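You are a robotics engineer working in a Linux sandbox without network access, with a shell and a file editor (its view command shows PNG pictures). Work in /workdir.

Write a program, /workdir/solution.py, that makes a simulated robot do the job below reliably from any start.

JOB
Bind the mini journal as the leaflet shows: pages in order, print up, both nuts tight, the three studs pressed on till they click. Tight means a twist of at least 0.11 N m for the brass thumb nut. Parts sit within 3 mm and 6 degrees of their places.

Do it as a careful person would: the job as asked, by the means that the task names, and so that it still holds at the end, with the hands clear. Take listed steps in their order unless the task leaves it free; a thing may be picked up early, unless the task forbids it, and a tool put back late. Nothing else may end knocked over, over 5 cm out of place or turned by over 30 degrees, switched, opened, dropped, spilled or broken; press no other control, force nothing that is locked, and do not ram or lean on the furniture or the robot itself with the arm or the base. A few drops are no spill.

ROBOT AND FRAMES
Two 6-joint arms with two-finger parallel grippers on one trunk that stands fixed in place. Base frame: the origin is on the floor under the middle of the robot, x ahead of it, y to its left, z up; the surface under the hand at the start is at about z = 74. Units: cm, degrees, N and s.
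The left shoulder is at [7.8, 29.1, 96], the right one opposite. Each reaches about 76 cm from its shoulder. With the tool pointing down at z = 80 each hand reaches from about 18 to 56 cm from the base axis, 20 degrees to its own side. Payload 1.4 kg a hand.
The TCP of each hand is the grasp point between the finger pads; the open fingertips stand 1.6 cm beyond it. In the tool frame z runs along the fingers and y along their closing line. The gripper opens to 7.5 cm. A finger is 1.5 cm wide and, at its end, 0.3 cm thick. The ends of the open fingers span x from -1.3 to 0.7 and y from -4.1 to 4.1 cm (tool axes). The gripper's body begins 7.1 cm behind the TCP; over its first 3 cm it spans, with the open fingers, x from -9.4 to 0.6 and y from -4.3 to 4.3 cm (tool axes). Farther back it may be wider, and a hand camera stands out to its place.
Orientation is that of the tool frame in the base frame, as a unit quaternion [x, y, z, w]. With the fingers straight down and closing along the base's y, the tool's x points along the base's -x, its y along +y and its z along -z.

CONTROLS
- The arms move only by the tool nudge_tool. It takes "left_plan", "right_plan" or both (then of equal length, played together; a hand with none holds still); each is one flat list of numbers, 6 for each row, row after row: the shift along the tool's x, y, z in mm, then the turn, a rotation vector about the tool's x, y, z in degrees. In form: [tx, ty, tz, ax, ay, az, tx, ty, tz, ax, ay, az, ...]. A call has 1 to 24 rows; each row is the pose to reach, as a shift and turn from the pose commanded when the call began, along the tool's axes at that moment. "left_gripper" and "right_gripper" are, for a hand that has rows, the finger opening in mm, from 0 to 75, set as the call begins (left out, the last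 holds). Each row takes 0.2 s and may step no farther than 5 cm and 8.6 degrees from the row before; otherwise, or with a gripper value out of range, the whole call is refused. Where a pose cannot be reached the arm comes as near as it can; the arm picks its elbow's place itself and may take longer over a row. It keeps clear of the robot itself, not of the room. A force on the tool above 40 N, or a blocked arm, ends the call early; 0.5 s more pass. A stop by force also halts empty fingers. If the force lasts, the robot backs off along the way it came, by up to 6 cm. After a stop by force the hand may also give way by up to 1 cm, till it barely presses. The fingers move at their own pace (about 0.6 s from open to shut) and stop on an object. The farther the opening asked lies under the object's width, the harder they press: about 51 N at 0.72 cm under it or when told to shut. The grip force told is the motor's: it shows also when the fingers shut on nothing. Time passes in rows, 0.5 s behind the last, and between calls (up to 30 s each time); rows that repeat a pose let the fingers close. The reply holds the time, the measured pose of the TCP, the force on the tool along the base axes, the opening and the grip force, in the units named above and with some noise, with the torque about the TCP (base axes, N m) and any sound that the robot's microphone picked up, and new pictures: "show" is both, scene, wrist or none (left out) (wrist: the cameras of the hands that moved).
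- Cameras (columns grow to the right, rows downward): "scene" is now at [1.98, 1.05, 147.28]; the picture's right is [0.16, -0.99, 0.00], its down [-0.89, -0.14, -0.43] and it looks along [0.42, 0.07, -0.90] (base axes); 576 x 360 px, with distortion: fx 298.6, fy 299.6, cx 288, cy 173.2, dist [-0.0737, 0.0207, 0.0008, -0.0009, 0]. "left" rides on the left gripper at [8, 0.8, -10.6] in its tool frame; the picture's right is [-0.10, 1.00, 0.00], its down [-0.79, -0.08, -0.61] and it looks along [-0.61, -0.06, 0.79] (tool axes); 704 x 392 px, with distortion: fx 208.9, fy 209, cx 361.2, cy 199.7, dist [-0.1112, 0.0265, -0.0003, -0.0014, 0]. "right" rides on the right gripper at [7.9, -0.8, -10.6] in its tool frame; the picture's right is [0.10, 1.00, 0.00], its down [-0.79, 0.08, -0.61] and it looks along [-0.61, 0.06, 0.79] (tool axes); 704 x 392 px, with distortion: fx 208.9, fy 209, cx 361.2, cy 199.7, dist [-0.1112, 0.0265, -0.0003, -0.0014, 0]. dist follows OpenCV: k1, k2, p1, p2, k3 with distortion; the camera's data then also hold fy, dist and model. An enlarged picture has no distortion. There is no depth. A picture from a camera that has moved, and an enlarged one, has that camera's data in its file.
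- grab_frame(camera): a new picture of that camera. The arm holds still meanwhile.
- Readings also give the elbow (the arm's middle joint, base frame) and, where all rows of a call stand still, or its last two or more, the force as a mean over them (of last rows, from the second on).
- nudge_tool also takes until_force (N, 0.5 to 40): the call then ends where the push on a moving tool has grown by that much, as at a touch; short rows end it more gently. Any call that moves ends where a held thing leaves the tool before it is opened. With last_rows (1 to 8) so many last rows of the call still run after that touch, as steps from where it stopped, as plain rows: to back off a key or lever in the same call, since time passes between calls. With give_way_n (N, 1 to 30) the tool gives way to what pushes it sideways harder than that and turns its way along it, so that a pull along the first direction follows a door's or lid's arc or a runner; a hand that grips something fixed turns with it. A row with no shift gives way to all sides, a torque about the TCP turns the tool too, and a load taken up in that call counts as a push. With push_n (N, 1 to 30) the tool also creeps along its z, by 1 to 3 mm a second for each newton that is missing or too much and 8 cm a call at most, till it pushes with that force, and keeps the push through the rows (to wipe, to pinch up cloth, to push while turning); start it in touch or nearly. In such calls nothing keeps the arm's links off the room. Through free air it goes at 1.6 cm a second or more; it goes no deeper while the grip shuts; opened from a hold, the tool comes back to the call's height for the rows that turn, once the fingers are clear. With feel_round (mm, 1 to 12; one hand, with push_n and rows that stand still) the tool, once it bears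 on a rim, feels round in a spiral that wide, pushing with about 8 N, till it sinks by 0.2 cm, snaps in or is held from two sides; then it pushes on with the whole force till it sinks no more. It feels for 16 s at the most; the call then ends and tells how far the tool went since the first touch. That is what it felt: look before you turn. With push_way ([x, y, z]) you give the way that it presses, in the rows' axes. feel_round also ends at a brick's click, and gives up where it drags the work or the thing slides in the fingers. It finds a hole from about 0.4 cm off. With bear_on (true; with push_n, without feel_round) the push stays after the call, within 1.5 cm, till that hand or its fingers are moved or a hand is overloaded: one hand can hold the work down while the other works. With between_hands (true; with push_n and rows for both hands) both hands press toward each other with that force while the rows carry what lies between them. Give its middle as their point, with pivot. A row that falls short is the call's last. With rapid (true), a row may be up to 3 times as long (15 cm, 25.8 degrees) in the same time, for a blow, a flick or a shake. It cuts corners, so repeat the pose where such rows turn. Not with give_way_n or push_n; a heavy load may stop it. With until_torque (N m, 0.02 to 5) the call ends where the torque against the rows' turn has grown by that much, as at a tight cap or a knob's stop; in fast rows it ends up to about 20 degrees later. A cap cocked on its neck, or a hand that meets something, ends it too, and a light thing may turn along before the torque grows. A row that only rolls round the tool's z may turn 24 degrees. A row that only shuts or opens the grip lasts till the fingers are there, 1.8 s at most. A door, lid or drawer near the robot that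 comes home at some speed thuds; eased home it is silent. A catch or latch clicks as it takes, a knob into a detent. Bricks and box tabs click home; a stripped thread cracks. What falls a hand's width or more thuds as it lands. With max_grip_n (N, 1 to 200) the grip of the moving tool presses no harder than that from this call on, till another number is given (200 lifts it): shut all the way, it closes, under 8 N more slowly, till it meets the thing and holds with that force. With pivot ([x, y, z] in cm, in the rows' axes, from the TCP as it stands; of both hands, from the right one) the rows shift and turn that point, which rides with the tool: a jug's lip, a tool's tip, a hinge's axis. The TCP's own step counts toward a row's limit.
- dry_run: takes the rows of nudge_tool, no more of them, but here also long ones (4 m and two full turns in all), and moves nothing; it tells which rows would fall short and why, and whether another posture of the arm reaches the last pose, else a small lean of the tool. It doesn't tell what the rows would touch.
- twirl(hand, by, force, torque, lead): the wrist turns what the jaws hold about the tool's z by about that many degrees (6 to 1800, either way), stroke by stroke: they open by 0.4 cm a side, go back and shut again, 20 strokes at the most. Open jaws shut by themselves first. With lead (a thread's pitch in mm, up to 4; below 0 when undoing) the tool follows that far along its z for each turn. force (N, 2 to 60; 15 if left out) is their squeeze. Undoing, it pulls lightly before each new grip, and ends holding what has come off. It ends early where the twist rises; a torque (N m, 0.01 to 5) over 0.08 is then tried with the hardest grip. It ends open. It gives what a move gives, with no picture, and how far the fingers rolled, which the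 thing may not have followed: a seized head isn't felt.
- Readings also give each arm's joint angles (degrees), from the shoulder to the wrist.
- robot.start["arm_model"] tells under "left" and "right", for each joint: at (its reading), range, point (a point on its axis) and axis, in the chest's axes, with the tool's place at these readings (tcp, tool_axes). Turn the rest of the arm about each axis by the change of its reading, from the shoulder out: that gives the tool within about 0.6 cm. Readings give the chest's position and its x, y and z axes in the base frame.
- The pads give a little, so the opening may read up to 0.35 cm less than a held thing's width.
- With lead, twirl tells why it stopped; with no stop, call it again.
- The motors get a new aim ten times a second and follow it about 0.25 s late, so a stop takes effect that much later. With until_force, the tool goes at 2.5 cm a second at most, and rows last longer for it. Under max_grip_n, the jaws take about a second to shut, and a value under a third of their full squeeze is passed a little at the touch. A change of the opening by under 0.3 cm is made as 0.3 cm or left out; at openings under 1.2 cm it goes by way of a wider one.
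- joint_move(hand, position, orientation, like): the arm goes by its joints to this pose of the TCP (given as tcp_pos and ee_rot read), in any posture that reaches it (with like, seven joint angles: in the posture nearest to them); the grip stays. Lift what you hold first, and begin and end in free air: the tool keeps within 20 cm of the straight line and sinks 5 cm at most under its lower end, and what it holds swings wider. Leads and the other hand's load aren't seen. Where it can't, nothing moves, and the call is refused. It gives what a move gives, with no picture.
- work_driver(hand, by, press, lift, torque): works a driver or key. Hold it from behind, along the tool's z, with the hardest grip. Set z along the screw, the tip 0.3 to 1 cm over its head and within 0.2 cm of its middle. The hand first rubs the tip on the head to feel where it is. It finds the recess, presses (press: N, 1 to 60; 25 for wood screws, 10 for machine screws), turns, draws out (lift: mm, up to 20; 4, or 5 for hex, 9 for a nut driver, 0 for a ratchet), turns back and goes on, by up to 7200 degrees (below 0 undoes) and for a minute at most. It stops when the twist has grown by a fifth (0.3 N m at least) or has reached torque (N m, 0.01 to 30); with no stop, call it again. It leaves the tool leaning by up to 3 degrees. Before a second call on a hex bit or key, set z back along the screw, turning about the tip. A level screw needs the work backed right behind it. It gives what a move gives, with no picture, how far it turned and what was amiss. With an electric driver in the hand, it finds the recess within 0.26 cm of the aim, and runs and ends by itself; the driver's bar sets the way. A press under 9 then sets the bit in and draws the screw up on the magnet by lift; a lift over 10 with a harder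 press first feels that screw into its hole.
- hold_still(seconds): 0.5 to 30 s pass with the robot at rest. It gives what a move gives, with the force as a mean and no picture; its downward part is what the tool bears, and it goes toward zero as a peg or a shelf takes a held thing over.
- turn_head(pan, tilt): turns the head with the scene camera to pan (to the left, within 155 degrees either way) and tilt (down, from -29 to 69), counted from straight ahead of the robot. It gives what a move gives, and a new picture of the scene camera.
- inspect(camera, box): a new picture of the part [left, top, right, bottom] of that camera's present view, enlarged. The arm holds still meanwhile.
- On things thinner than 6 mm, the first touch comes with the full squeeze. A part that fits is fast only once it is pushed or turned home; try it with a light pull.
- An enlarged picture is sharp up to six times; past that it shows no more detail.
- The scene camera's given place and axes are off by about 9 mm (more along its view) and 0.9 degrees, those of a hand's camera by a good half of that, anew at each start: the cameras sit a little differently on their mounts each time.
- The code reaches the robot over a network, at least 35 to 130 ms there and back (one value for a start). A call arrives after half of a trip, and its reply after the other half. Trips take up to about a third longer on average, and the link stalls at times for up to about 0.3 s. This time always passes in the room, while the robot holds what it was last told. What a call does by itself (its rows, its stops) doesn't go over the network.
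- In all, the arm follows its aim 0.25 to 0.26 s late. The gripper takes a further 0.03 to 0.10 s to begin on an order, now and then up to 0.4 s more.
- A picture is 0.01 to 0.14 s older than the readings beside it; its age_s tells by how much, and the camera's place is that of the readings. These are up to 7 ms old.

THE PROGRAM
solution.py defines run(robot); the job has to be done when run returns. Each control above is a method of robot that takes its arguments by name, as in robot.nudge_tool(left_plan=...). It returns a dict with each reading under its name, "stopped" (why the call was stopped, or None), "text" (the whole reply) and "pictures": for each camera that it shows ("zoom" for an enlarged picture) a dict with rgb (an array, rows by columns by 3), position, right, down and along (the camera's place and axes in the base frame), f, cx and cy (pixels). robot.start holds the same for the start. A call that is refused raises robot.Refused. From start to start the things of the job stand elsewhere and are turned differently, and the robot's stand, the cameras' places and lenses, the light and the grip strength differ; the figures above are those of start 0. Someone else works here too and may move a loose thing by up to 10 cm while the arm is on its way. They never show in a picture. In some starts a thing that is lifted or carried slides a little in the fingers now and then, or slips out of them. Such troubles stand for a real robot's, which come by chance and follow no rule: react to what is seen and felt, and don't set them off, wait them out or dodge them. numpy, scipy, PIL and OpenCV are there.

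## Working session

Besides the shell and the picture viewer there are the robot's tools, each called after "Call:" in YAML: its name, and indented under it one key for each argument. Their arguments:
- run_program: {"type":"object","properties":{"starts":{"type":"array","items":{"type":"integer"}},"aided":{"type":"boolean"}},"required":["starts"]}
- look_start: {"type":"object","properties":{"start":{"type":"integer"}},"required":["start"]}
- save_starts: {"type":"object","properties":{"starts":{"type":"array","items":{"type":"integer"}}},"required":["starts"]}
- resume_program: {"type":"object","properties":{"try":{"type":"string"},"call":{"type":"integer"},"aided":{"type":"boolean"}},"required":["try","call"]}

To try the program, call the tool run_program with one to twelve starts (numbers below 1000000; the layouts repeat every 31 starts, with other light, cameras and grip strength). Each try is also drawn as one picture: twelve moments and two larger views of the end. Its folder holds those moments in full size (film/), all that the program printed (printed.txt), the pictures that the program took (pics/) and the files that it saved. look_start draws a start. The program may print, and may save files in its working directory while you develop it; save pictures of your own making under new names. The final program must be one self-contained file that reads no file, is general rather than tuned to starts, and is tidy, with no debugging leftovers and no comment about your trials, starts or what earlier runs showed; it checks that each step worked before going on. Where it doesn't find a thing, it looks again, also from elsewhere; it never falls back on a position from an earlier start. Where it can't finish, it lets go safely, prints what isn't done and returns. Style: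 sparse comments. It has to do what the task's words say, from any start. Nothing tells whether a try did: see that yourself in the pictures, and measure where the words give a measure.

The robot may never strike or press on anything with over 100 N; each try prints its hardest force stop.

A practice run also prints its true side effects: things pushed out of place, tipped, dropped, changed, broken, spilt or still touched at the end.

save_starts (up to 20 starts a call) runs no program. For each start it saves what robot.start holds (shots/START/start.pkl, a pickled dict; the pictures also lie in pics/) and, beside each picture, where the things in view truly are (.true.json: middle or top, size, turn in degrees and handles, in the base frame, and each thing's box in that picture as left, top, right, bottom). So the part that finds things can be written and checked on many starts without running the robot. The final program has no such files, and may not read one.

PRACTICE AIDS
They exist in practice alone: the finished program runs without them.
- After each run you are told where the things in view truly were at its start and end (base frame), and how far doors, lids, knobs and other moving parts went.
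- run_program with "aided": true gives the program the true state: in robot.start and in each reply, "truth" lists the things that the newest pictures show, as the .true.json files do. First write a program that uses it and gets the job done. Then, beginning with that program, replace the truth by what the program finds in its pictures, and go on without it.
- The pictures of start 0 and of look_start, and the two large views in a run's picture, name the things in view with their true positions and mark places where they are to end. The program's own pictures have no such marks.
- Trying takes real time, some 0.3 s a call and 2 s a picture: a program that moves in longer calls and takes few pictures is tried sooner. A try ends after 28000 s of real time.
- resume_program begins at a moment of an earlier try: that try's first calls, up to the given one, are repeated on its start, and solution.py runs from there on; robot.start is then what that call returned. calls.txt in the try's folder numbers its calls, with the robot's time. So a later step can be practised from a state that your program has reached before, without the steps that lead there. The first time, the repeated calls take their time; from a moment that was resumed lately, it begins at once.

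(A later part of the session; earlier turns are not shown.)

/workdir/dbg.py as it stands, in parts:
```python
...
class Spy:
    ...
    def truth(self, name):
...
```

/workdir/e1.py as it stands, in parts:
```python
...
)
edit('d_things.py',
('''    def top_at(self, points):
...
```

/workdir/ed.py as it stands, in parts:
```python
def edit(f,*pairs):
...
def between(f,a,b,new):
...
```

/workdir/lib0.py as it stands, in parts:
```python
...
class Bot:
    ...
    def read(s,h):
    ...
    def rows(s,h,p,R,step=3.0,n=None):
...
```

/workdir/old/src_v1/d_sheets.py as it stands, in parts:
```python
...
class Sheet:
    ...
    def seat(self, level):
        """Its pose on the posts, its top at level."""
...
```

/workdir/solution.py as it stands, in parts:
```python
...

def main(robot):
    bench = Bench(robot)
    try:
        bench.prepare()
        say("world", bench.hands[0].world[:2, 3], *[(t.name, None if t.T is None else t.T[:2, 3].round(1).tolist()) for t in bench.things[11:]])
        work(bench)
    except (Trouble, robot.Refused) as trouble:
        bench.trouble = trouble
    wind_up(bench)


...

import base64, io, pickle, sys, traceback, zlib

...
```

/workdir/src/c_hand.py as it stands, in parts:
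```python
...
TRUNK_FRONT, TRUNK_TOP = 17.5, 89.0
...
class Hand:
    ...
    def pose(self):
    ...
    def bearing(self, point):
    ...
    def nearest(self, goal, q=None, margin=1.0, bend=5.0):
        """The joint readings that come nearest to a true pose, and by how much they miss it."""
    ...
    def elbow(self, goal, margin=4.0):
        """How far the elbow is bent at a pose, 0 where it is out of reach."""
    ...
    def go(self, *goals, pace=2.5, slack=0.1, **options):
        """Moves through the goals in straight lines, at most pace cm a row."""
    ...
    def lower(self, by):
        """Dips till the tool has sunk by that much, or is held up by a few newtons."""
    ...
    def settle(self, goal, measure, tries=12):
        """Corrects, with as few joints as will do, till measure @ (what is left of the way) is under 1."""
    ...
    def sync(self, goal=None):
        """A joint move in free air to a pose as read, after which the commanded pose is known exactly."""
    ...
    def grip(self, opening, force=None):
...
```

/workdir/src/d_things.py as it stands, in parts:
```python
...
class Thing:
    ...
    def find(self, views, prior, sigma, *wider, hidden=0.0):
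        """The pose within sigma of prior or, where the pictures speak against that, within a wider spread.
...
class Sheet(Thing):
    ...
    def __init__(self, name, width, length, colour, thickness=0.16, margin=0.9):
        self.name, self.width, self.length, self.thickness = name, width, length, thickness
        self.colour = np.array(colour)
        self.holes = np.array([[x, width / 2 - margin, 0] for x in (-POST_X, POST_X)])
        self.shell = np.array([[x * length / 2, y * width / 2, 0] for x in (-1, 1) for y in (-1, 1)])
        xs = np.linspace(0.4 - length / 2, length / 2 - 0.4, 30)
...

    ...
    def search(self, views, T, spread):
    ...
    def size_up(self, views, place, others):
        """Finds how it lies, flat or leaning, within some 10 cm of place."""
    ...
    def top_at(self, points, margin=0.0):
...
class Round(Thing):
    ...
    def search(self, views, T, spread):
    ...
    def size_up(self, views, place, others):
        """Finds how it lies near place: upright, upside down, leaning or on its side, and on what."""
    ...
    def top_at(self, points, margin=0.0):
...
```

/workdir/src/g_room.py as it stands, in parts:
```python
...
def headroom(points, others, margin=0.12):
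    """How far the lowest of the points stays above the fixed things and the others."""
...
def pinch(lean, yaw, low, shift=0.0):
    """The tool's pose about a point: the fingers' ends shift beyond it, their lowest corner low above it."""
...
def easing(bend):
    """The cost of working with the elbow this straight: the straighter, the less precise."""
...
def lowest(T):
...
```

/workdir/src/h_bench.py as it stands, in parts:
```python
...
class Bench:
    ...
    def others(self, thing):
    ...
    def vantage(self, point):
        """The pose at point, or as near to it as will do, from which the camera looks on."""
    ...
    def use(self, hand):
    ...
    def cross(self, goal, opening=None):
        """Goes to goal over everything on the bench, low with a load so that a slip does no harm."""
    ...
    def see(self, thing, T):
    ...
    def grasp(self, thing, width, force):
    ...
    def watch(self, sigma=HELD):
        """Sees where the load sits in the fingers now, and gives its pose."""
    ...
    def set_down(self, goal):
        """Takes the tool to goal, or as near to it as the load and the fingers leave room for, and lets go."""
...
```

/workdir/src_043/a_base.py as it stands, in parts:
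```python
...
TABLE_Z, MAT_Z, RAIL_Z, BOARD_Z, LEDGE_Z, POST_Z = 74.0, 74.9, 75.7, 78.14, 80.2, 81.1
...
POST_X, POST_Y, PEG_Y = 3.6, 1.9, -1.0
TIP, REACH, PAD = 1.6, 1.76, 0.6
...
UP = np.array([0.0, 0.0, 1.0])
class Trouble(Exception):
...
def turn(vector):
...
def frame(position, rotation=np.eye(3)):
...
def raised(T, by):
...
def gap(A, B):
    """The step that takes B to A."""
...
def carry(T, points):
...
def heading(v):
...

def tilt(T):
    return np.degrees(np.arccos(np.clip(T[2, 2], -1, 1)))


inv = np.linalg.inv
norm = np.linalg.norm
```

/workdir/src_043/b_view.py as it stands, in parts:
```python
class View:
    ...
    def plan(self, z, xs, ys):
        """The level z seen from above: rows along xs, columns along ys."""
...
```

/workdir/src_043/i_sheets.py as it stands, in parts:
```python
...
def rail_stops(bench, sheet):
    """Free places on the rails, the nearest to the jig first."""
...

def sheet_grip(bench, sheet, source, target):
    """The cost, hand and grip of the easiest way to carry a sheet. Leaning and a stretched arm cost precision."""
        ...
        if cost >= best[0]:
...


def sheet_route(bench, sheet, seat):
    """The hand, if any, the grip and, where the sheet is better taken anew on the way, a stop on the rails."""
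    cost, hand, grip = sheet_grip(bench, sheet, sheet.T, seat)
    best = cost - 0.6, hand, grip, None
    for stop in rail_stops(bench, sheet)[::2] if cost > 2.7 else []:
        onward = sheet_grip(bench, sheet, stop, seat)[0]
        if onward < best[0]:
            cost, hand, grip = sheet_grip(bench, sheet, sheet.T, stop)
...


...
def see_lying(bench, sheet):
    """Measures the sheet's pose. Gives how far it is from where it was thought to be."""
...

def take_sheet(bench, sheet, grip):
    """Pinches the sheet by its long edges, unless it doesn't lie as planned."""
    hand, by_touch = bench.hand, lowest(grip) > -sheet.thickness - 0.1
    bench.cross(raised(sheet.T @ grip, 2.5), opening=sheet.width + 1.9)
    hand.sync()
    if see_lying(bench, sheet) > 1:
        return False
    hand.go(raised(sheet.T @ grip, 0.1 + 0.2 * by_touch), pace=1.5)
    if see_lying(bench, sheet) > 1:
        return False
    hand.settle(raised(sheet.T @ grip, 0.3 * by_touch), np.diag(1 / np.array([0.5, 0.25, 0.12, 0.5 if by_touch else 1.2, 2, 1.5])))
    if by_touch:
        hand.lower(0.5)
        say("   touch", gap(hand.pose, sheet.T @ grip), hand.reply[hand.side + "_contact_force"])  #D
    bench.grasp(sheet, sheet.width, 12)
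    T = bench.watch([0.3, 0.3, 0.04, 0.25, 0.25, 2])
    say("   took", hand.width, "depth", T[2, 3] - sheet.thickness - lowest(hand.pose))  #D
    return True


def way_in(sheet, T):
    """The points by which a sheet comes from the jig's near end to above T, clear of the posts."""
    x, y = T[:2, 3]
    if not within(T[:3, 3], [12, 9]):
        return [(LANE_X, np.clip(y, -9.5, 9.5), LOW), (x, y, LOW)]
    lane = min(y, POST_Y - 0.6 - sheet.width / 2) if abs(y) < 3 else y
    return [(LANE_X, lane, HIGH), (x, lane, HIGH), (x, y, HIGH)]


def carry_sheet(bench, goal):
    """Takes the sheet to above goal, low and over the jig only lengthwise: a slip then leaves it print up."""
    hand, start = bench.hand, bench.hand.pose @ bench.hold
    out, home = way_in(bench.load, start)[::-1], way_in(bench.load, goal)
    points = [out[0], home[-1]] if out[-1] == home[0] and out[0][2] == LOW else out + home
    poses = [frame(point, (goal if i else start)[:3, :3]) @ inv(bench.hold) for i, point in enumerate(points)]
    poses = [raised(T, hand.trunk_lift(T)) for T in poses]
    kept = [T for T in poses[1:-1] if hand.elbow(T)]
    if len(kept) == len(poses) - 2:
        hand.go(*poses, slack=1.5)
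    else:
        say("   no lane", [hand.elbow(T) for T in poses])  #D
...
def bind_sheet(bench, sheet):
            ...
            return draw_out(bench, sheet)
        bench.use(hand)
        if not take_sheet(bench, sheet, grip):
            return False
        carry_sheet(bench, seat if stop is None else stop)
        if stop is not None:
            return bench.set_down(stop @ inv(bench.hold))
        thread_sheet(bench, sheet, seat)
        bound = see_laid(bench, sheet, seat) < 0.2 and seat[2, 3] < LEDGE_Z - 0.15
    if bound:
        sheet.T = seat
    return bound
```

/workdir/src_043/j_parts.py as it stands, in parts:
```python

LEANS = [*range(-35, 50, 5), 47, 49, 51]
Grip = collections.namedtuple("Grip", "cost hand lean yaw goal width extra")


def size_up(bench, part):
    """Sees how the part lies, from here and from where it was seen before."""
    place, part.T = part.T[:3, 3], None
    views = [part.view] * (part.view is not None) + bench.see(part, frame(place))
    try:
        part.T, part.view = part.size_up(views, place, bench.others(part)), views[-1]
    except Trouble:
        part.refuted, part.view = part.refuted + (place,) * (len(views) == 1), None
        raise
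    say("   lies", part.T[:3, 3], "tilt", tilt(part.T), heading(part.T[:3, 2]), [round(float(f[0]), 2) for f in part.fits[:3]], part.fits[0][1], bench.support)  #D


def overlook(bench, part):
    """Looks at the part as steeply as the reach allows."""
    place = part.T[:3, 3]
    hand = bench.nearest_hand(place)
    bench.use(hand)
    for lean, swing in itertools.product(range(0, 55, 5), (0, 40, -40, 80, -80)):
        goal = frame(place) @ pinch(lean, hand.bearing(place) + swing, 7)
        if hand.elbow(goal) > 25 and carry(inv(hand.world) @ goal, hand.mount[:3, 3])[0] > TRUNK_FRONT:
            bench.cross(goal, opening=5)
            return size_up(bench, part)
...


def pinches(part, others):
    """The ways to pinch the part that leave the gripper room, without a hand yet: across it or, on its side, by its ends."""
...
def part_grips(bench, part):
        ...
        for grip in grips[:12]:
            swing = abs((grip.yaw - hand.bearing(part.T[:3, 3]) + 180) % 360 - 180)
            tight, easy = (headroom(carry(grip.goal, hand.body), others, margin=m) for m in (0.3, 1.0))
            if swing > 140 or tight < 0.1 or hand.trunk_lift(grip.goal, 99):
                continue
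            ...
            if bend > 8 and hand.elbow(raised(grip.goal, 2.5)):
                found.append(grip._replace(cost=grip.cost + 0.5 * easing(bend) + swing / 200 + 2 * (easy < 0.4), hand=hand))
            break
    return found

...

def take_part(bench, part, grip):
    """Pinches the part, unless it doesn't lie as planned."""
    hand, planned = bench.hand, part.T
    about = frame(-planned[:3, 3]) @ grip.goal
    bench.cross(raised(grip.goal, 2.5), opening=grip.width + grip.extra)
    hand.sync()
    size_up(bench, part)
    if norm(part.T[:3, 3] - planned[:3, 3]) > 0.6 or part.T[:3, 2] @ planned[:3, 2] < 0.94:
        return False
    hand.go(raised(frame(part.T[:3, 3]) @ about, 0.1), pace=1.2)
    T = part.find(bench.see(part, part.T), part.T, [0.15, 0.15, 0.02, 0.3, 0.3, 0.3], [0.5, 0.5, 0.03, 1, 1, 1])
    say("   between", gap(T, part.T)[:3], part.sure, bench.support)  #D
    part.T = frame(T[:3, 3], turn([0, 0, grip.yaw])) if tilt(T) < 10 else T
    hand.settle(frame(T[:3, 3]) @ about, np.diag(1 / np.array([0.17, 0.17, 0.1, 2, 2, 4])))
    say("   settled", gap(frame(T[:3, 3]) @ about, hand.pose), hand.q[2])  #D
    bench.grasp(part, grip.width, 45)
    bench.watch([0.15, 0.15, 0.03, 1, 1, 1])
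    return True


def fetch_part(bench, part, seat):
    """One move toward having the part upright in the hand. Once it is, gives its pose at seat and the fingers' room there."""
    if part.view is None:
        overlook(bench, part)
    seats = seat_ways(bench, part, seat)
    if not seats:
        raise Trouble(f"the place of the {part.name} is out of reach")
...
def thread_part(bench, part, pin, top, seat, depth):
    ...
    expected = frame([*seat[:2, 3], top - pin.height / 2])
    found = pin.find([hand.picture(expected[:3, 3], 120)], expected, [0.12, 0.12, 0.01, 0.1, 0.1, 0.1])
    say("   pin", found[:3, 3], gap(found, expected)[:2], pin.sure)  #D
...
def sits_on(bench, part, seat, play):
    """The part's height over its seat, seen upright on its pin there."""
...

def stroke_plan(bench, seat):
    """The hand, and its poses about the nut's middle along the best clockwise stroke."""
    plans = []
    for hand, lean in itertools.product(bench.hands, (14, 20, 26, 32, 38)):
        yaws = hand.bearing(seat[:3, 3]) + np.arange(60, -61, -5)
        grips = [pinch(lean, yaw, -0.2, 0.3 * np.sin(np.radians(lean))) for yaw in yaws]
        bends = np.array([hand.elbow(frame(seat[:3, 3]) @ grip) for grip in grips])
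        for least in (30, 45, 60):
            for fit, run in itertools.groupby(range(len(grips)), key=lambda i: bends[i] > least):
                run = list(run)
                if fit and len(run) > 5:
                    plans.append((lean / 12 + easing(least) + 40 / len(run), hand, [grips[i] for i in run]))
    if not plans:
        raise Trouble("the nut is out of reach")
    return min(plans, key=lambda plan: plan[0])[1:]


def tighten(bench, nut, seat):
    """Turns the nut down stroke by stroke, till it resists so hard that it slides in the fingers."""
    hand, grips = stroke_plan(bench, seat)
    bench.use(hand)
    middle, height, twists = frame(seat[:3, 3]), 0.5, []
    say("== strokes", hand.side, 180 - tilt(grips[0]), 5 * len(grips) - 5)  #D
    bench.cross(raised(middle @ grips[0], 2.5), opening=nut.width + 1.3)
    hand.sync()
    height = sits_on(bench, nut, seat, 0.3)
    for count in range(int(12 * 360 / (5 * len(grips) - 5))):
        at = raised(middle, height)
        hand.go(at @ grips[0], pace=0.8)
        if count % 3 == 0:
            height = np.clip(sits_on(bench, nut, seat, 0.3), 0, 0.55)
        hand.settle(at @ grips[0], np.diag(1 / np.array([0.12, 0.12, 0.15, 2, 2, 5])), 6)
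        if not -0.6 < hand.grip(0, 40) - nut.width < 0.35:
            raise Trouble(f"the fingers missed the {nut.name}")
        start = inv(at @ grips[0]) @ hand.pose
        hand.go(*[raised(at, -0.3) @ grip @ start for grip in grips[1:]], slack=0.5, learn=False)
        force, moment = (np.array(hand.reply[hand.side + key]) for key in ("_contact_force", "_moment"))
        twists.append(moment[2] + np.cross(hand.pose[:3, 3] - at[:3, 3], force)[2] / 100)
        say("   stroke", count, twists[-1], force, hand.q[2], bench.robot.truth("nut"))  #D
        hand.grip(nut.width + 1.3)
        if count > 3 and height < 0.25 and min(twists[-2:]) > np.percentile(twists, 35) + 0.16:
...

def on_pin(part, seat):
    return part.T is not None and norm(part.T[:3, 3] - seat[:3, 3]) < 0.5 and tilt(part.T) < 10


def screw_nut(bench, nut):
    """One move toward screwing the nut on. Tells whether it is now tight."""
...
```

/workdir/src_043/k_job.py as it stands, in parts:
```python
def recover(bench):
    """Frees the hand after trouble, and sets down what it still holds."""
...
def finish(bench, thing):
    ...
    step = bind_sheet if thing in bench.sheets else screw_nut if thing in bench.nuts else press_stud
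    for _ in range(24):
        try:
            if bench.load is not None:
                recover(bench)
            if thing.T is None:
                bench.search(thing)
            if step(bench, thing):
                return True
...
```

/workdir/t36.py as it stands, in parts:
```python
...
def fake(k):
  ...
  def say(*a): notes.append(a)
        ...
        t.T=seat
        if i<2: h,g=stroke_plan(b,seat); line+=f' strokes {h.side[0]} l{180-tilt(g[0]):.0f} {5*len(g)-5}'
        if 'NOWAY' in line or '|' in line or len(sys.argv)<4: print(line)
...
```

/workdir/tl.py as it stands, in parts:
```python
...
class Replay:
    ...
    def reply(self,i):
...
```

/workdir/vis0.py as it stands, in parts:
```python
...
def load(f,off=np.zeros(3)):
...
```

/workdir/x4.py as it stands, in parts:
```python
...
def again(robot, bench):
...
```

View /workdir/pics/m.png

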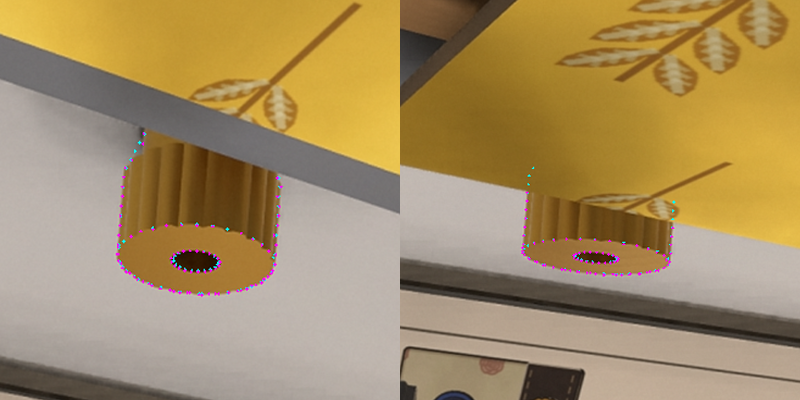

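```bash
cd /workdir && cat > e2.py <<'E'
exec(open('ed.py').read())
between('j_parts.py','def size_up(bench, part):','def overlook(bench','''def size_up(bench, part):
    """Sees how the part lies. Unless that was clear and still holds, the view from before counts too."""
    before, part.T = part.T, None
    views = bench.see(part, before)
    if part.view is not None and part.certain:
        with contextlib.suppress(Trouble):
            part.T = part.find(views, before, [0.2, 0.2, 0.02, 0.3, 0.3, 0.3])
            say("   still", gap(part.T, before)[:3], part.sure, bench.support)  #D
            return
    elif part.view is not None:
        views.insert(0, part.view)
    known, part.view = part.view is not None, None
    try:
        part.T, part.view = part.size_up(views, before[:3, 3], bench.others(part)), views[-1]
    except Trouble:
        part.refuted += () if known else (before[:3, 3],)
        raise
    say("   lies", part.T[:3, 3], "tilt", tilt(part.T), heading(part.T[:3, 2]), [round(float(f[0]), 2) for f in part.fits[:3]], part.fits[0][1], part.certain, bench.support, bench.robot.truth(part.name.replace(" stud", " cover").replace("near ", "").replace("far ", "")))  #D


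''')
edit('j_parts.py',
('''            swing = abs((grip.yaw - hand.bearing(part.T[:3, 3]) + 180) % 360 - 180)
            tight, easy = (headroom(carry(grip.goal, hand.body), others, margin=m) for m in (0.3, 1.0))
''','''            swing = apart(grip.yaw, hand.bearing(part.T[:3, 3]))
            tight, easy = (headroom(carry(grip.goal, hand.body), others, margin=m) for m in (0.4, 1.1))
'''),
('''                found.append(grip._replace(cost=grip.cost + 0.5 * easing(bend) + swing / 200 + 2 * (easy < 0.4), hand=hand))
''','''                failed = sum(old.hand is hand and abs(old.lean - grip.lean) < 11 and apart(old.yaw, grip.yaw) < 25 for old in part.failed)
                cost = grip.cost + 0.5 * easing(bend) + swing / 200 + 2 * (easy < 0.4) + 1.5 * failed
                found.append(grip._replace(cost=cost, hand=hand))
'''),
)
between('j_parts.py','def take_part(bench','def fetch_part','''def take_part(bench, part, grip):
    """Pinches the part, unless it doesn't lie as planned."""
    hand, planned = bench.hand, part.T
    about, part.failed = frame(-planned[:3, 3]) @ grip.goal, (*part.failed, grip)
    bench.cross(raised(grip.goal, 2.5), opening=grip.width + grip.extra)
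    hand.sync()
    size_up(bench, part)
    if norm(part.T[:3, 3] - planned[:3, 3]) > 0.6 or part.T[:3, 2] @ planned[:3, 2] < 0.94:
        return False
    hand.go(raised(frame(part.T[:3, 3]) @ about, 0.1), pace=1.2)
    T, part.view = part.T, None
    with contextlib.suppress(Trouble):
        T = part.find(bench.see(part, T), T, [0.15, 0.15, 0.02, 0.3, 0.3, 0.3], [0.5, 0.5, 0.03, 1, 1, 1], hidden=0.2)
    say("   between", gap(T, part.T)[:3], part.sure, bench.support)  #D
    part.T, goal = frame(T[:3, 3], turn([0, 0, grip.yaw])) if tilt(T) < 10 else T, frame(T[:3, 3]) @ about
    hand.settle(goal, np.diag(1 / np.array([0.17, 0.17, 0.1, 2, 2, 4])), 8)
    say("   settled", gap(goal, hand.pose), hand.q[2])  #D
    if norm(gap(goal, hand.pose)[:3]) > 0.35:
        raise Trouble(f"the fingers can't get at the {part.name}")
    bench.grasp(part, grip.width, 45)
    bench.watch([0.15, 0.15, 0.03, 1, 1, 1])
    part.failed = ()
    return True


''')
edit('j_parts.py',
("expected, [0.12, 0.12, 0.01, 0.1, 0.1, 0.1])","expected, *([s, s, 0.01, 0.1, 0.1, 0.1] for s in (0.12, 0.3)))"),
("and tilt(part.T) < 10\n\n\ndef screw_nut","and tilt(part.T) < 10\n\n\ndef screw_nut"),
("norm(part.T[:3, 3] - seat[:3, 3]) < 0.5 and","norm(part.T[:3, 3] - seat[:3, 3]) < 0.8 and"),
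)
between('j_parts.py','def stroke_plan(bench','def on_pin(','''def stroke_plan(bench, seat):
    """The hand, and its poses about the nut's middle along the best clockwise stroke."""
    plans = []
    for hand, lean in itertools.product(bench.hands, (14, 20, 26, 32, 38)):
        yaws = hand.bearing(seat[:3, 3]) + STEP * np.arange(10, -11, -1)
        grips = [pinch(lean, yaw, -0.2, 0.3 * np.sin(np.radians(lean))) for yaw in yaws]
        bends = np.array([hand.elbow(frame(seat[:3, 3]) @ grip) for grip in grips])
        for least in (30, 45, 60):
            for fit, run in itertools.groupby(range(len(grips)), key=lambda i: bends[i] > least):
                run = list(run)
                if fit and len(run) > 5:
                    plans.append((lean / 12 + easing(least) + 30 / len(run), hand, [grips[i] for i in run]))
    if not plans:
        raise Trouble("the nut is out of reach")
    return min(plans, key=lambda plan: plan[0])[1:]


def stroke(hand, poses, snug):
    """Turns the held nut through the poses; from where it resists, in short steps. Gives the twist that it then bears."""
    def twist():
        force, moment = (np.array(hand.reply[hand.side + key]) for key in ("_contact_force", "_moment"))
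        return moment[2] + np.cross(hand.pose[:3, 3] - carry(hand.pose, [0, 0, TIP]), force)[2] / 100

    if not snug:
        try:
            hand.go(*poses, slack=0.5, learn=False, until_torque=0.15)
            return twist()
        except Trouble:
            if "torque" not in str(hand.reply["stopped"]):
                raise
        poses = poses[np.argmin([norm(gap(T, hand.pose)[3:]) for T in poses]) + 1:]
        say("   snug", len(poses), twist())  #D
    for first in range(0, len(poses), 2):
        hand.go(*poses[first:first + 2], slack=0.5, learn=False)
        say("      twist", twist(), hand.width, hand.reply[hand.side + "_finger_force"], [t[1] for t in hand.robot.truth("nut") or []])  #D
        if twist() > TIGHT:
            break
    return twist()


def tighten(bench, nut, seat):
    """Turns the nut down stroke by stroke, till the twist is well above what is asked for."""
    hand, grips = stroke_plan(bench, seat)
    bench.use(hand)
    at, twist = frame(seat[:3, 3] + 0.5 * UP), 0
    say("== strokes", hand.side, 180 - tilt(grips[0]), STEP * (len(grips) - 1))  #D
    bench.cross(raised(at @ grips[0], 2), opening=nut.width + 1.3)
    hand.sync()
    sits_on(bench, nut, seat, 0.3)
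    hand.go(at @ grips[0], pace=0.8)
    for count in range(int(9 * 360 / STEP / (len(grips) - 1))):
        if count % 4 == 0:
            at[2, 3] = seat[2, 3] + np.clip(sits_on(bench, nut, seat, 0.3) - 0.05, 0, 0.5)
        hand.settle(at @ grips[0], np.diag(1 / np.array([0.18, 0.18, 0.2, 2, 2, 5])), 5)
        if not -0.6 < hand.grip(0, 200) - nut.width < 0.35:
            raise Trouble(f"the fingers missed the {nut.name}")
        start = inv(at @ grips[0]) @ hand.pose
        twist = stroke(hand, [raised(at, -0.25) @ grip @ start for grip in grips[1:]], twist > TIGHT / 2)
        say("   stroke", count, twist, hand.q[2], bench.robot.truth("nut"))  #D
        hand.grip(nut.width + 1.3)
        if twist > TIGHT:
            hand.go(raised(hand.pose, 3), slack=9)
            hand.sync()
            return sits_on(bench, nut, seat, 0) < 0.3
        hand.go(*[raised(at, 0.1) @ grip for grip in grips[-2::-1]], slack=0.5, learn=False)
    raise Trouble(f"the {nut.name} doesn't get tight")


''')
edit('j_parts.py',("LEANS = [*range(-35, 50, 5), 47, 49, 51]\n","LEANS = [*range(-35, 50, 5), 47, 49, 51]\nSTEP, TIGHT = 7.5, 0.21\n"))
edit('a_base.py',("def tilt(T):","def apart(a, b):\n    return abs((a - b + 180) % 360 - 180)\n\n\ndef tilt(T):"))

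edit('d_things.py',("        self.colour = np.array(colour)\n","        self.colour, self.spare = np.array(colour), 0.04\n"))
edit('i_sheets.py',
('''    cost, hand, grip = sheet_grip(bench, sheet, sheet.T, seat)
    best = cost - 0.6, hand, grip, None
    for stop in rail_stops(bench, sheet)[::2] if cost > 2.7 else []:
''','''    cost, hand, grip = sheet_grip(bench, sheet, sheet.T, seat)
    cost += 20 * bool(lying_under(bench, sheet))
    best, stops = (cost - 0.6, hand, grip, None), rail_stops(bench, sheet) if cost > 2.7 else []
    for stop in stops[::1 + 2 * (len(stops) // 20)]:
'''),
('''def sheet_grip(bench''','''def lying_under(bench, sheet):
    """The loose sheets that it lies on."""
    points = carry(sheet.T, sheet.underside)
    return [other for other in bench.others(sheet) if isinstance(other, Sheet) and other not in bench.done
            and (np.abs(other.top_at(points) - points[:, 2]) < 0.12).mean() > 0.3]


def sheet_grip(bench'''),
)
between('i_sheets.py','def take_sheet(','def way_in(','''def take_sheet(bench, sheet, grip):
    """Pinches the sheet by its long edges, unless it doesn't lie as planned.

    Where it lies flush on something, the fingertips feel for that or, if that is a loose sheet, stay just above it.
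    """
    hand, flush = bench.hand, lowest(grip) > -sheet.thickness - 0.1
    bench.cross(raised(sheet.T @ grip, 2.5), opening=sheet.width + 1.9)
    hand.sync()
    if see_lying(bench, sheet) > 1:
        return False
    hand.go(raised(sheet.T @ grip, 0.3 if flush else 0.1), pace=1.5)
    if see_lying(bench, sheet) > 1:
        return False
    if not flush:
        hand.settle(sheet.T @ grip, np.diag(1 / np.array([0.5, 0.25, 0.12, 1.2, 2, 1.5])))
    elif lying_under(bench, sheet):
        goal = raised(sheet.T @ grip, sheet.spare - sheet.thickness - lowest(grip))
        hand.settle(goal, np.diag(1 / np.array([0.6, 0.4, 0.04, 0.5, 3, 2.5])), 16)
        say("   shallow", sheet.spare, gap(hand.pose, goal))  #D
        sheet.spare -= 0.05
    else:
        hand.settle(raised(sheet.T @ grip, 0.3), np.diag(1 / np.array([0.5, 0.25, 0.12, 0.5, 2, 1.5])))
        hand.lower(0.5)
        say("   touch", gap(hand.pose, sheet.T @ grip), hand.reply[hand.side + "_contact_force"])  #D
    bench.grasp(sheet, sheet.width, 12)
    T = bench.watch([0.3, 0.3, 0.04, 0.25, 0.25, 2])
    say("   took", hand.width, "depth", T[2, 3] - sheet.thickness - lowest(hand.pose))  #D
    return True


def check_left_behind(bench, sheet, other):
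    """Sees that the other, on which the sheet lay, has stayed. If not, it came along and lies under it again."""
    bench.cross(bench.vantage(other.T[:3, 3] + 7 * UP), opening=7.5)
    try:
        see_lying(bench, other)
    except Trouble:
        say("   came along", other.name)  #D
        other.T = frame([*sheet.T[:2, 3], RAIL_Z + other.thickness], turn([0, 0, heading(sheet.T[:3, 0])]))
        sheet.T, sheet.spare, other.astray = raised(other.T, sheet.thickness), sheet.spare + 0.11, False


''')
edit('i_sheets.py',
('''        bench.use(hand)
        if not take_sheet(bench, sheet, grip):
            return False
''','''        bench.use(hand)
        under = lying_under(bench, sheet)
        if not take_sheet(bench, sheet, grip):
            return False
'''),
('''            return bench.set_down(stop @ inv(bench.hold))
''','''            bench.set_down(stop @ inv(bench.hold))
            for other in under:
                check_left_behind(bench, sheet, other)
            return False
'''))
edit('k_job.py',
('''    for _ in range(24):
        try:
            if bench.load is not None:
                recover(bench)
            if thing.T is None:
                bench.search(thing)
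''','''    patience = 20
    while patience > 0:
        patience -= 1 if thing.T is not None else 3
        try:
            if bench.load is not None:
                recover(bench)
            if thing.T is None:
                bench.search(thing)
'''))
E
python3 e2.py && ./build.sh x4.py && sed -i 's/{5\*len(g)-5}/{7.5*len(g)-7.5}/' t36.py && (python3 t36.py 3 4 > /tmp/a.txt & python3 t36.py 5 27 > /tmp/b.txt; wait; cat /tmp/a.txt /tmp/b.txt)
```

```text
layout 3 [37.5 -6.5]
  near n [-12.6   7. ] t0: r l0 y2 b97 c0.6 w1.8+1.6 low-0.25 -> seat c0.0 y42 x1.3 strokes l l14 150.0
  far nu [ 17.4 -23.7] t0: r l0 y250 b68 c1.1 w1.8+1.6 low-0.25 -> seat c0.0 y36 x1.3 strokes r l14 150.0
  blue s [  3.6 -34.6] t0: r l0 y38 b98 c1.4 w1.5+1.6 low-0.25 -> seat c0.2 y89 x1.3
  green  [ 16.8 -12.4] t0: r l10 y-13 b59 c1.7 w1.7+1.6 low-0.25 -> seat c1.0 y36 x1.3
  red st [-16.7  -8. ] t0: l l40 y262 b53 c2.7 w1.9+1.6 low-0.25 -> l40 [-11.   8.] t0 | r l0 y5 b92 c1.2 w1.9+1.6 low-0.25 -> seat c0.2 y83 x1.3
  66s
layout 4 [37.5 -6.5]
  near n [11.5 -1.8] t0: r l0 y83 b62 c1.0 w1.8+1.6 low-0.25 -> seat c0.0 y42 x1.3 strokes l l14 150.0
  far nu [2.1 7.4] t0: r l0 y37 b60 c0.7 w1.8+1.6 low-0.25 -> seat c0.0 y36 x1.3 strokes r l14 150.0
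  blue s [-10.1 -38.9] t0: r l0 y306 b130 c1.5 w1.5+1.6 low-0.25 -> seat c0.2 y89 x1.3
  green  [-2.1 -8.2] t0: r l0 y-18 b106 c1.3 w1.7+1.6 low-0.25 -> seat c0.0 y36 x1.3
  red st [-16.4  -1.9] t0: NOWAY
  65s
layout 5 [37.5  3.5]
  near n [14.2 -1.9] t0: l l0 y242 b41 c2.1 w1.8+1.6 low-0.25 -> seat c0.0 y-41 x1.3 strokes l l14 150.0
  far nu [-16.1  -9. ] t0: r l-25 y-58 b104 c1.5 w1.8+1.6 low0.00 -> l-25 [-10.  -6.] t0 | l l0 y357 b85 c0.6 w1.8+1.6 low-0.25 -> seat c0.0 y-35 x1.3 strokes l l14 150.0
  blue s [-17.3 -32.9] t0: r l-30 y8 b128 c2.8 w1.5+1.6 low0.00 -> l-30 [-10.  -6.] t0 | l l0 y357 b86 c1.2 w1.5+1.6 low-0.25 -> seat c0.0 y-45 x1.3
  green  [-12.6  -1.4] t0: l l0 y356 b104 c1.2 w1.7+1.6 low-0.25 -> seat c0.0 y-41 x1.3
  red st [10.8  5.9] t0: l l0 y296 b61 c1.5 w1.9+1.6 low-0.25 -> seat c0.2 y-68 x1.3
  107s
layout 27 [37.5  3.5]
  near n [ 17.  -20.2] t0: r l0 y115 b62 c1.7 w1.8+1.6 low-0.25 -> seat c0.2 y102 x1.3 strokes l l14 150.0
  far nu [16.  -9.5] t90: r l20 y-27 b60 c0.5 w1.8+1.6 low-0.50 -> l20 [-10.  -8.] t90 | r l-35 y60 b78 c0.6 w1.8+1.6 low-0.50 -> l51 [-11.  -1.] t4 | l l0 y311 b107 c0.8 w1.8+1.6 low-0.25 -> seat c0.0 y-35 x1.3 strokes l l14 150.0
  blue s [-16.1 -32.7] t0: r l-30 y-3 b126 c5.7 w1.5+1.6 low-0.25 -> l-30 [-10.  -3.] t0 | l l0 y334 b99 c1.3 w1.5+1.6 low-0.25 -> seat c0.0 y-45 x1.3
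  green  [-16.2 -18.6] t0: l l40 y261 b48 c2.9 w1.7+1.6 low-0.25 -> l40 [ 1. 18.] t0 | l l0 y355 b103 c1.2 w1.7+1.6 low-0.25 -> seat c0.0 y-41 x1.3
  red st [-3.7 -8.3] t0: l l0 y331 b66 c1.3 w1.9+1.6 low-0.25 -> seat c0.2 y-68 x1.3
  105s
```

```bash
cd /workdir && cat > t46.py <<'E'
import sys; args=sys.argv[1:]; __name__='x'
exec(open('t36.py').read())
say=print
b,o=fake(int(args[0])); part=(b.nuts+b.studs)[int(args[1])]
for i,t in enumerate(b.nuts+b.studs):
    if t is part: break
    t.T=frame([(-3.6,3.6)[i],POST_Y,80.82] if i<2 else [3.6*(i-3),PEG_Y,80.41])
others=b.others(part); rows=[]
for grips in pinches(part,others):
    for hand in b.hands:
        for grip in grips[:12]:
            room=[headroom(carry(grip.goal,hand.body),others,m) for m in (0,0.4,1.1)]
            x,_,z=carry(inv(hand.world)@grip.goal,hand.body).T; trunk=np.maximum(x-TRUNK_FRONT,z-TRUNK_TOP).min()
            if room[0]>-0.5 and trunk>-1 and apart(grip.yaw,hand.bearing(part.T[:3,3]))<150:
                q,miss=hand.nearest(grip.goal,margin=2)
                if miss<1: rows.append((grip.cost,hand.side,grip.lean,grip.yaw,np.round(room,1),round(trunk,1),round(miss,2),q.round(),grip.extra,round(lowest(grip.goal)-part.T[2,3],2)))
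                break
for r in sorted(rows,key=lambda r:r[0])[:30]: print(round(r[0],1),*r[1:])
E
python3 t46.py 4 4
```

```text
2.3 left -20 0 [-0.4 -0.9 -1.8] -0.8 0.0 [57. 60. 71. 60. 73. 55.] 1.6 0.0
2.3 right -20 0 [-0.4 -0.9 -1.8] -0.7 0.0 [ 41.  39. 114.  42.  77.  39.] 1.6 0.0
3.2 left -20 350 [-0.2 -0.4 -1.8] -0.8 0.0 [58. 64. 64. 66. 75. 47.] 1.6 0.0
3.2 right -20 350 [-0.2 -0.4 -1.8] -0.7 0.0 [ 39.  36. 119.  38.  75.  47.] 1.6 0.0
3.2 left -20 10 [-0.2 -0.4 -1.1] -0.8 0.0 [56. 56. 80. 53. 72. 65.] 1.6 0.0
3.2 right -20 10 [-0.2 -0.4 -1.1] -0.7 0.0 [ 43.  40. 111.  45.  79.  32.] 1.6 0.0
3.9 right 40 150 [2.3 2.3 1.5] -0.4 0.17 [  39.   30.  127.   39.   53. -116.] 1.0 -0.25
4.2 left 30 190 [-0.5 -2.  -2. ] -0.8 0.0 [  61.   50.   84.   56.   62. -111.] 1.6 -0.25
4.7 right -20 20 [-0.5 -1.  -1.4] -0.9 0.0 [ 46.  42. 108.  48.  81.  25.] 1.0 -0.25
4.7 right -20 340 [-0.5 -1.4 -1.4] -0.9 0.0 [ 37.  34. 123.  33.  73.  56.] 1.0 -0.25
5.3 left -20 20 [-0.2 -0.8 -1.1] -0.8 0.0 [56. 52. 87. 46. 71. 75.] 1.0 0.0
5.3 left -20 340 [-0.2 -1.1 -1.1] -0.8 0.0 [60. 68. 56. 72. 77. 38.] 1.0 0.0
5.3 left 25 180 [-0.3 -0.3 -0.3] -0.9 0.77 [  64.   50.   83.   57.   68. -116.] 1.6 -0.25
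5.4 right -20 330 [ 1.   1.  -0.5] -0.9 0.0 [ 36.  32. 129.  28.  72.  65.] 1.0 -0.25
5.4 right -20 30 [-0.5 -0.7 -1.4] -0.9 0.0 [ 49.  43. 107.  49.  84.  18.] 1.0 -0.25
6.8 right -20 320 [1. 1. 1.] -0.9 0.0 [ 36.  29. 134.  22.  71.  75.] 1.0 -0.25
7.0 left 40 220 [2.5 2.5 0.8] -0.9 0.0 [ 58.  42. 103.  29.  50. -80.] 1.0 0.0
7.0 right 40 140 [2.5 2.5 1.7] -0.9 0.0 [  38.   26.  133.   31.   51. -105.] 1.0 0.0
```

```bash
cd /workdir && python3 - <<'E'
s=open('runs/038_start0/solution.py').read(); i=s.index('\ndef main(robot)'); print(s[i:s.index('import base64')])
import pickle
L=pickle.load(open('runs/038_start0/log.pkl','rb')); seen=set()
for n,k,r in L:
    if n=='dry_run':
        t=r.get('text',str(r)); key=''.join(c for c in t if not c.isdigit())[:70]
        if key not in seen: seen.add(key); print(list(r.keys())[:6],t[:700],'\n')
    if len(seen)>3: break
E
```

```text
def main(robot):
    hand = Hand(robot, "right")
    for h in (Hand(robot, "left"), hand):
        h.travel(tool(PARKED * [1, h.sign, 1]), lambda T: 0, opening=4)
        h.sync()
    hand.travel(tool([40, -25, 88], 5), lambda T: 0)
    hand.sync()
    random, out = np.random.default_rng(1), []
    while len(out) < 1500:
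        p = np.array([random.uniform(19, 36), random.uniform(-50, 14), random.uniform(74.3, 84)])
        lean, dyaw = random.uniform(-40, 50), random.uniform(-110, 110)
        goal = frame(p) @ pinch(lean, hand.bearing(p) + dyaw, 0)
        q, miss = hand.nearest(goal)
        if miss > 0.02:
            continue
        rows = [hand.chain(hand.q + (q - hand.q) * s)[0] for s in (0.25, 0.5, 0.75, 0.9, 1.0)]
        steps = [inv(hand.aim) @ T for T in rows]
        try:
            r = robot.dry_run(right_plan=[float(v) for S in steps for v in (*10 * S[:3, 3], *angles(S[:3, :3]))])
            out.append((p, lean, dyaw, goal, q, r["text"]))
        except robot.Refused as e:
            out.append((p, lean, dyaw, goal, q, "REFUSED " + str(e)))
    pickle.dump(out, open("dry.pkl", "wb"))



['stopped', 'text', 'right hand would fall short', 'truth', 'pictures'] right hand would fall short: row 4, 5 (row 4: the arm would meet the robot's body; short by 2.1 cm and 3.0 degrees; no clear posture reaches the last pose from here; it does with the tool turned by [-3.0, -13.0, -8.0] degrees about the base axes) 

['stopped', 'text', 'every row is in reach', 'truth', 'pictures'] every row is in reach 

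['stopped', 'text', 'right hand would fall short', 'truth', 'pictures'] right hand would fall short: row 5 (row 5: the arm would meet the robot's body; short by 0.3 cm and 1.0 degrees; no clear posture reaches the last pose from here; it does with the tool turned by [-12.0, 3.0, -8.0] degrees about the base axes) 

['stopped', 'text', 'right hand would fall short', 'truth', 'pictures'] right hand would fall short: row 3, 4, 5 (row 3: the arm would meet the robot's body; short by 3.4 cm and 9.0 degrees; no clear posture reaches the last pose from here) 
```

```bash
cd /workdir && ls && cat build.sh && wc -l src/*
```

```text
__pycache__
build.sh
cams.pkl
dbg.py
e1.py
e2.py
e3.py
e4.py
e5.py
e6.py
e7.py
ed.py
grid.py
heads.pkl
kin.py
last.sh
layouts.pkl
lib0.py
mont.py
old
pics
pics36.pkl
runs
shots
solution.py
src
src_043
start0
t1.py
t10.py
t11.py
t12.py
t13.py
t14.py
t15.py
t16.py
t17.py
t18.py
t19.py
t2.py
t20.py
t21.py
t22.py
t23.py
t24.py
t25.py
t26.py
t27.py
t28.py
t29.py
t3.py
t30.py
t31.py
t32.py
t33.py
t34.py
t35.py
t36.py
t37.py
t4.py
t40.py
t41.py
t42.py
t43.py
t44.py
t45.py
t46.py
t5.py
t6.py
t7.py
t8.py
t9.py
tab.py
tab2.py
tab3.py
tl.py
v26.pkl
v34.pkl
vis0.py
x1.py
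x2.py
x3.py
x4.py
x5.py
x6.py
x7.py
#!/bin/bash
# build.sh [exp.py [RUNNO CALL]]; lines ending in #D are dropped from the final build
cd /workdir
if [ -n "$1" ]; then cat src/[a-y]_*.py $1 dbg.py > solution.py; else cat src/[a-z]_*.py | grep -v '#D$' > solution.py; fi
if [ -n "$2" ]; then echo "RESUME = ($3, '$(base64 -w0 runs/$(printf %03d $((10#$2)))_*/ck_$3.bin)')" >> solution.py; fi
python3 -m py_compile solution.py
   102 src/a_base.py
   225 src/b_view.py
   314 src/c_hand.py
    34 src/c_search.py
   384 src/d_things.py
    62 src/g_room.py
   223 src/h_bench.py
   240 src/i_sheets.py
   329 src/j_parts.py
    75 src/k_job.py
    10 src/z_run.py
  1998 total
```

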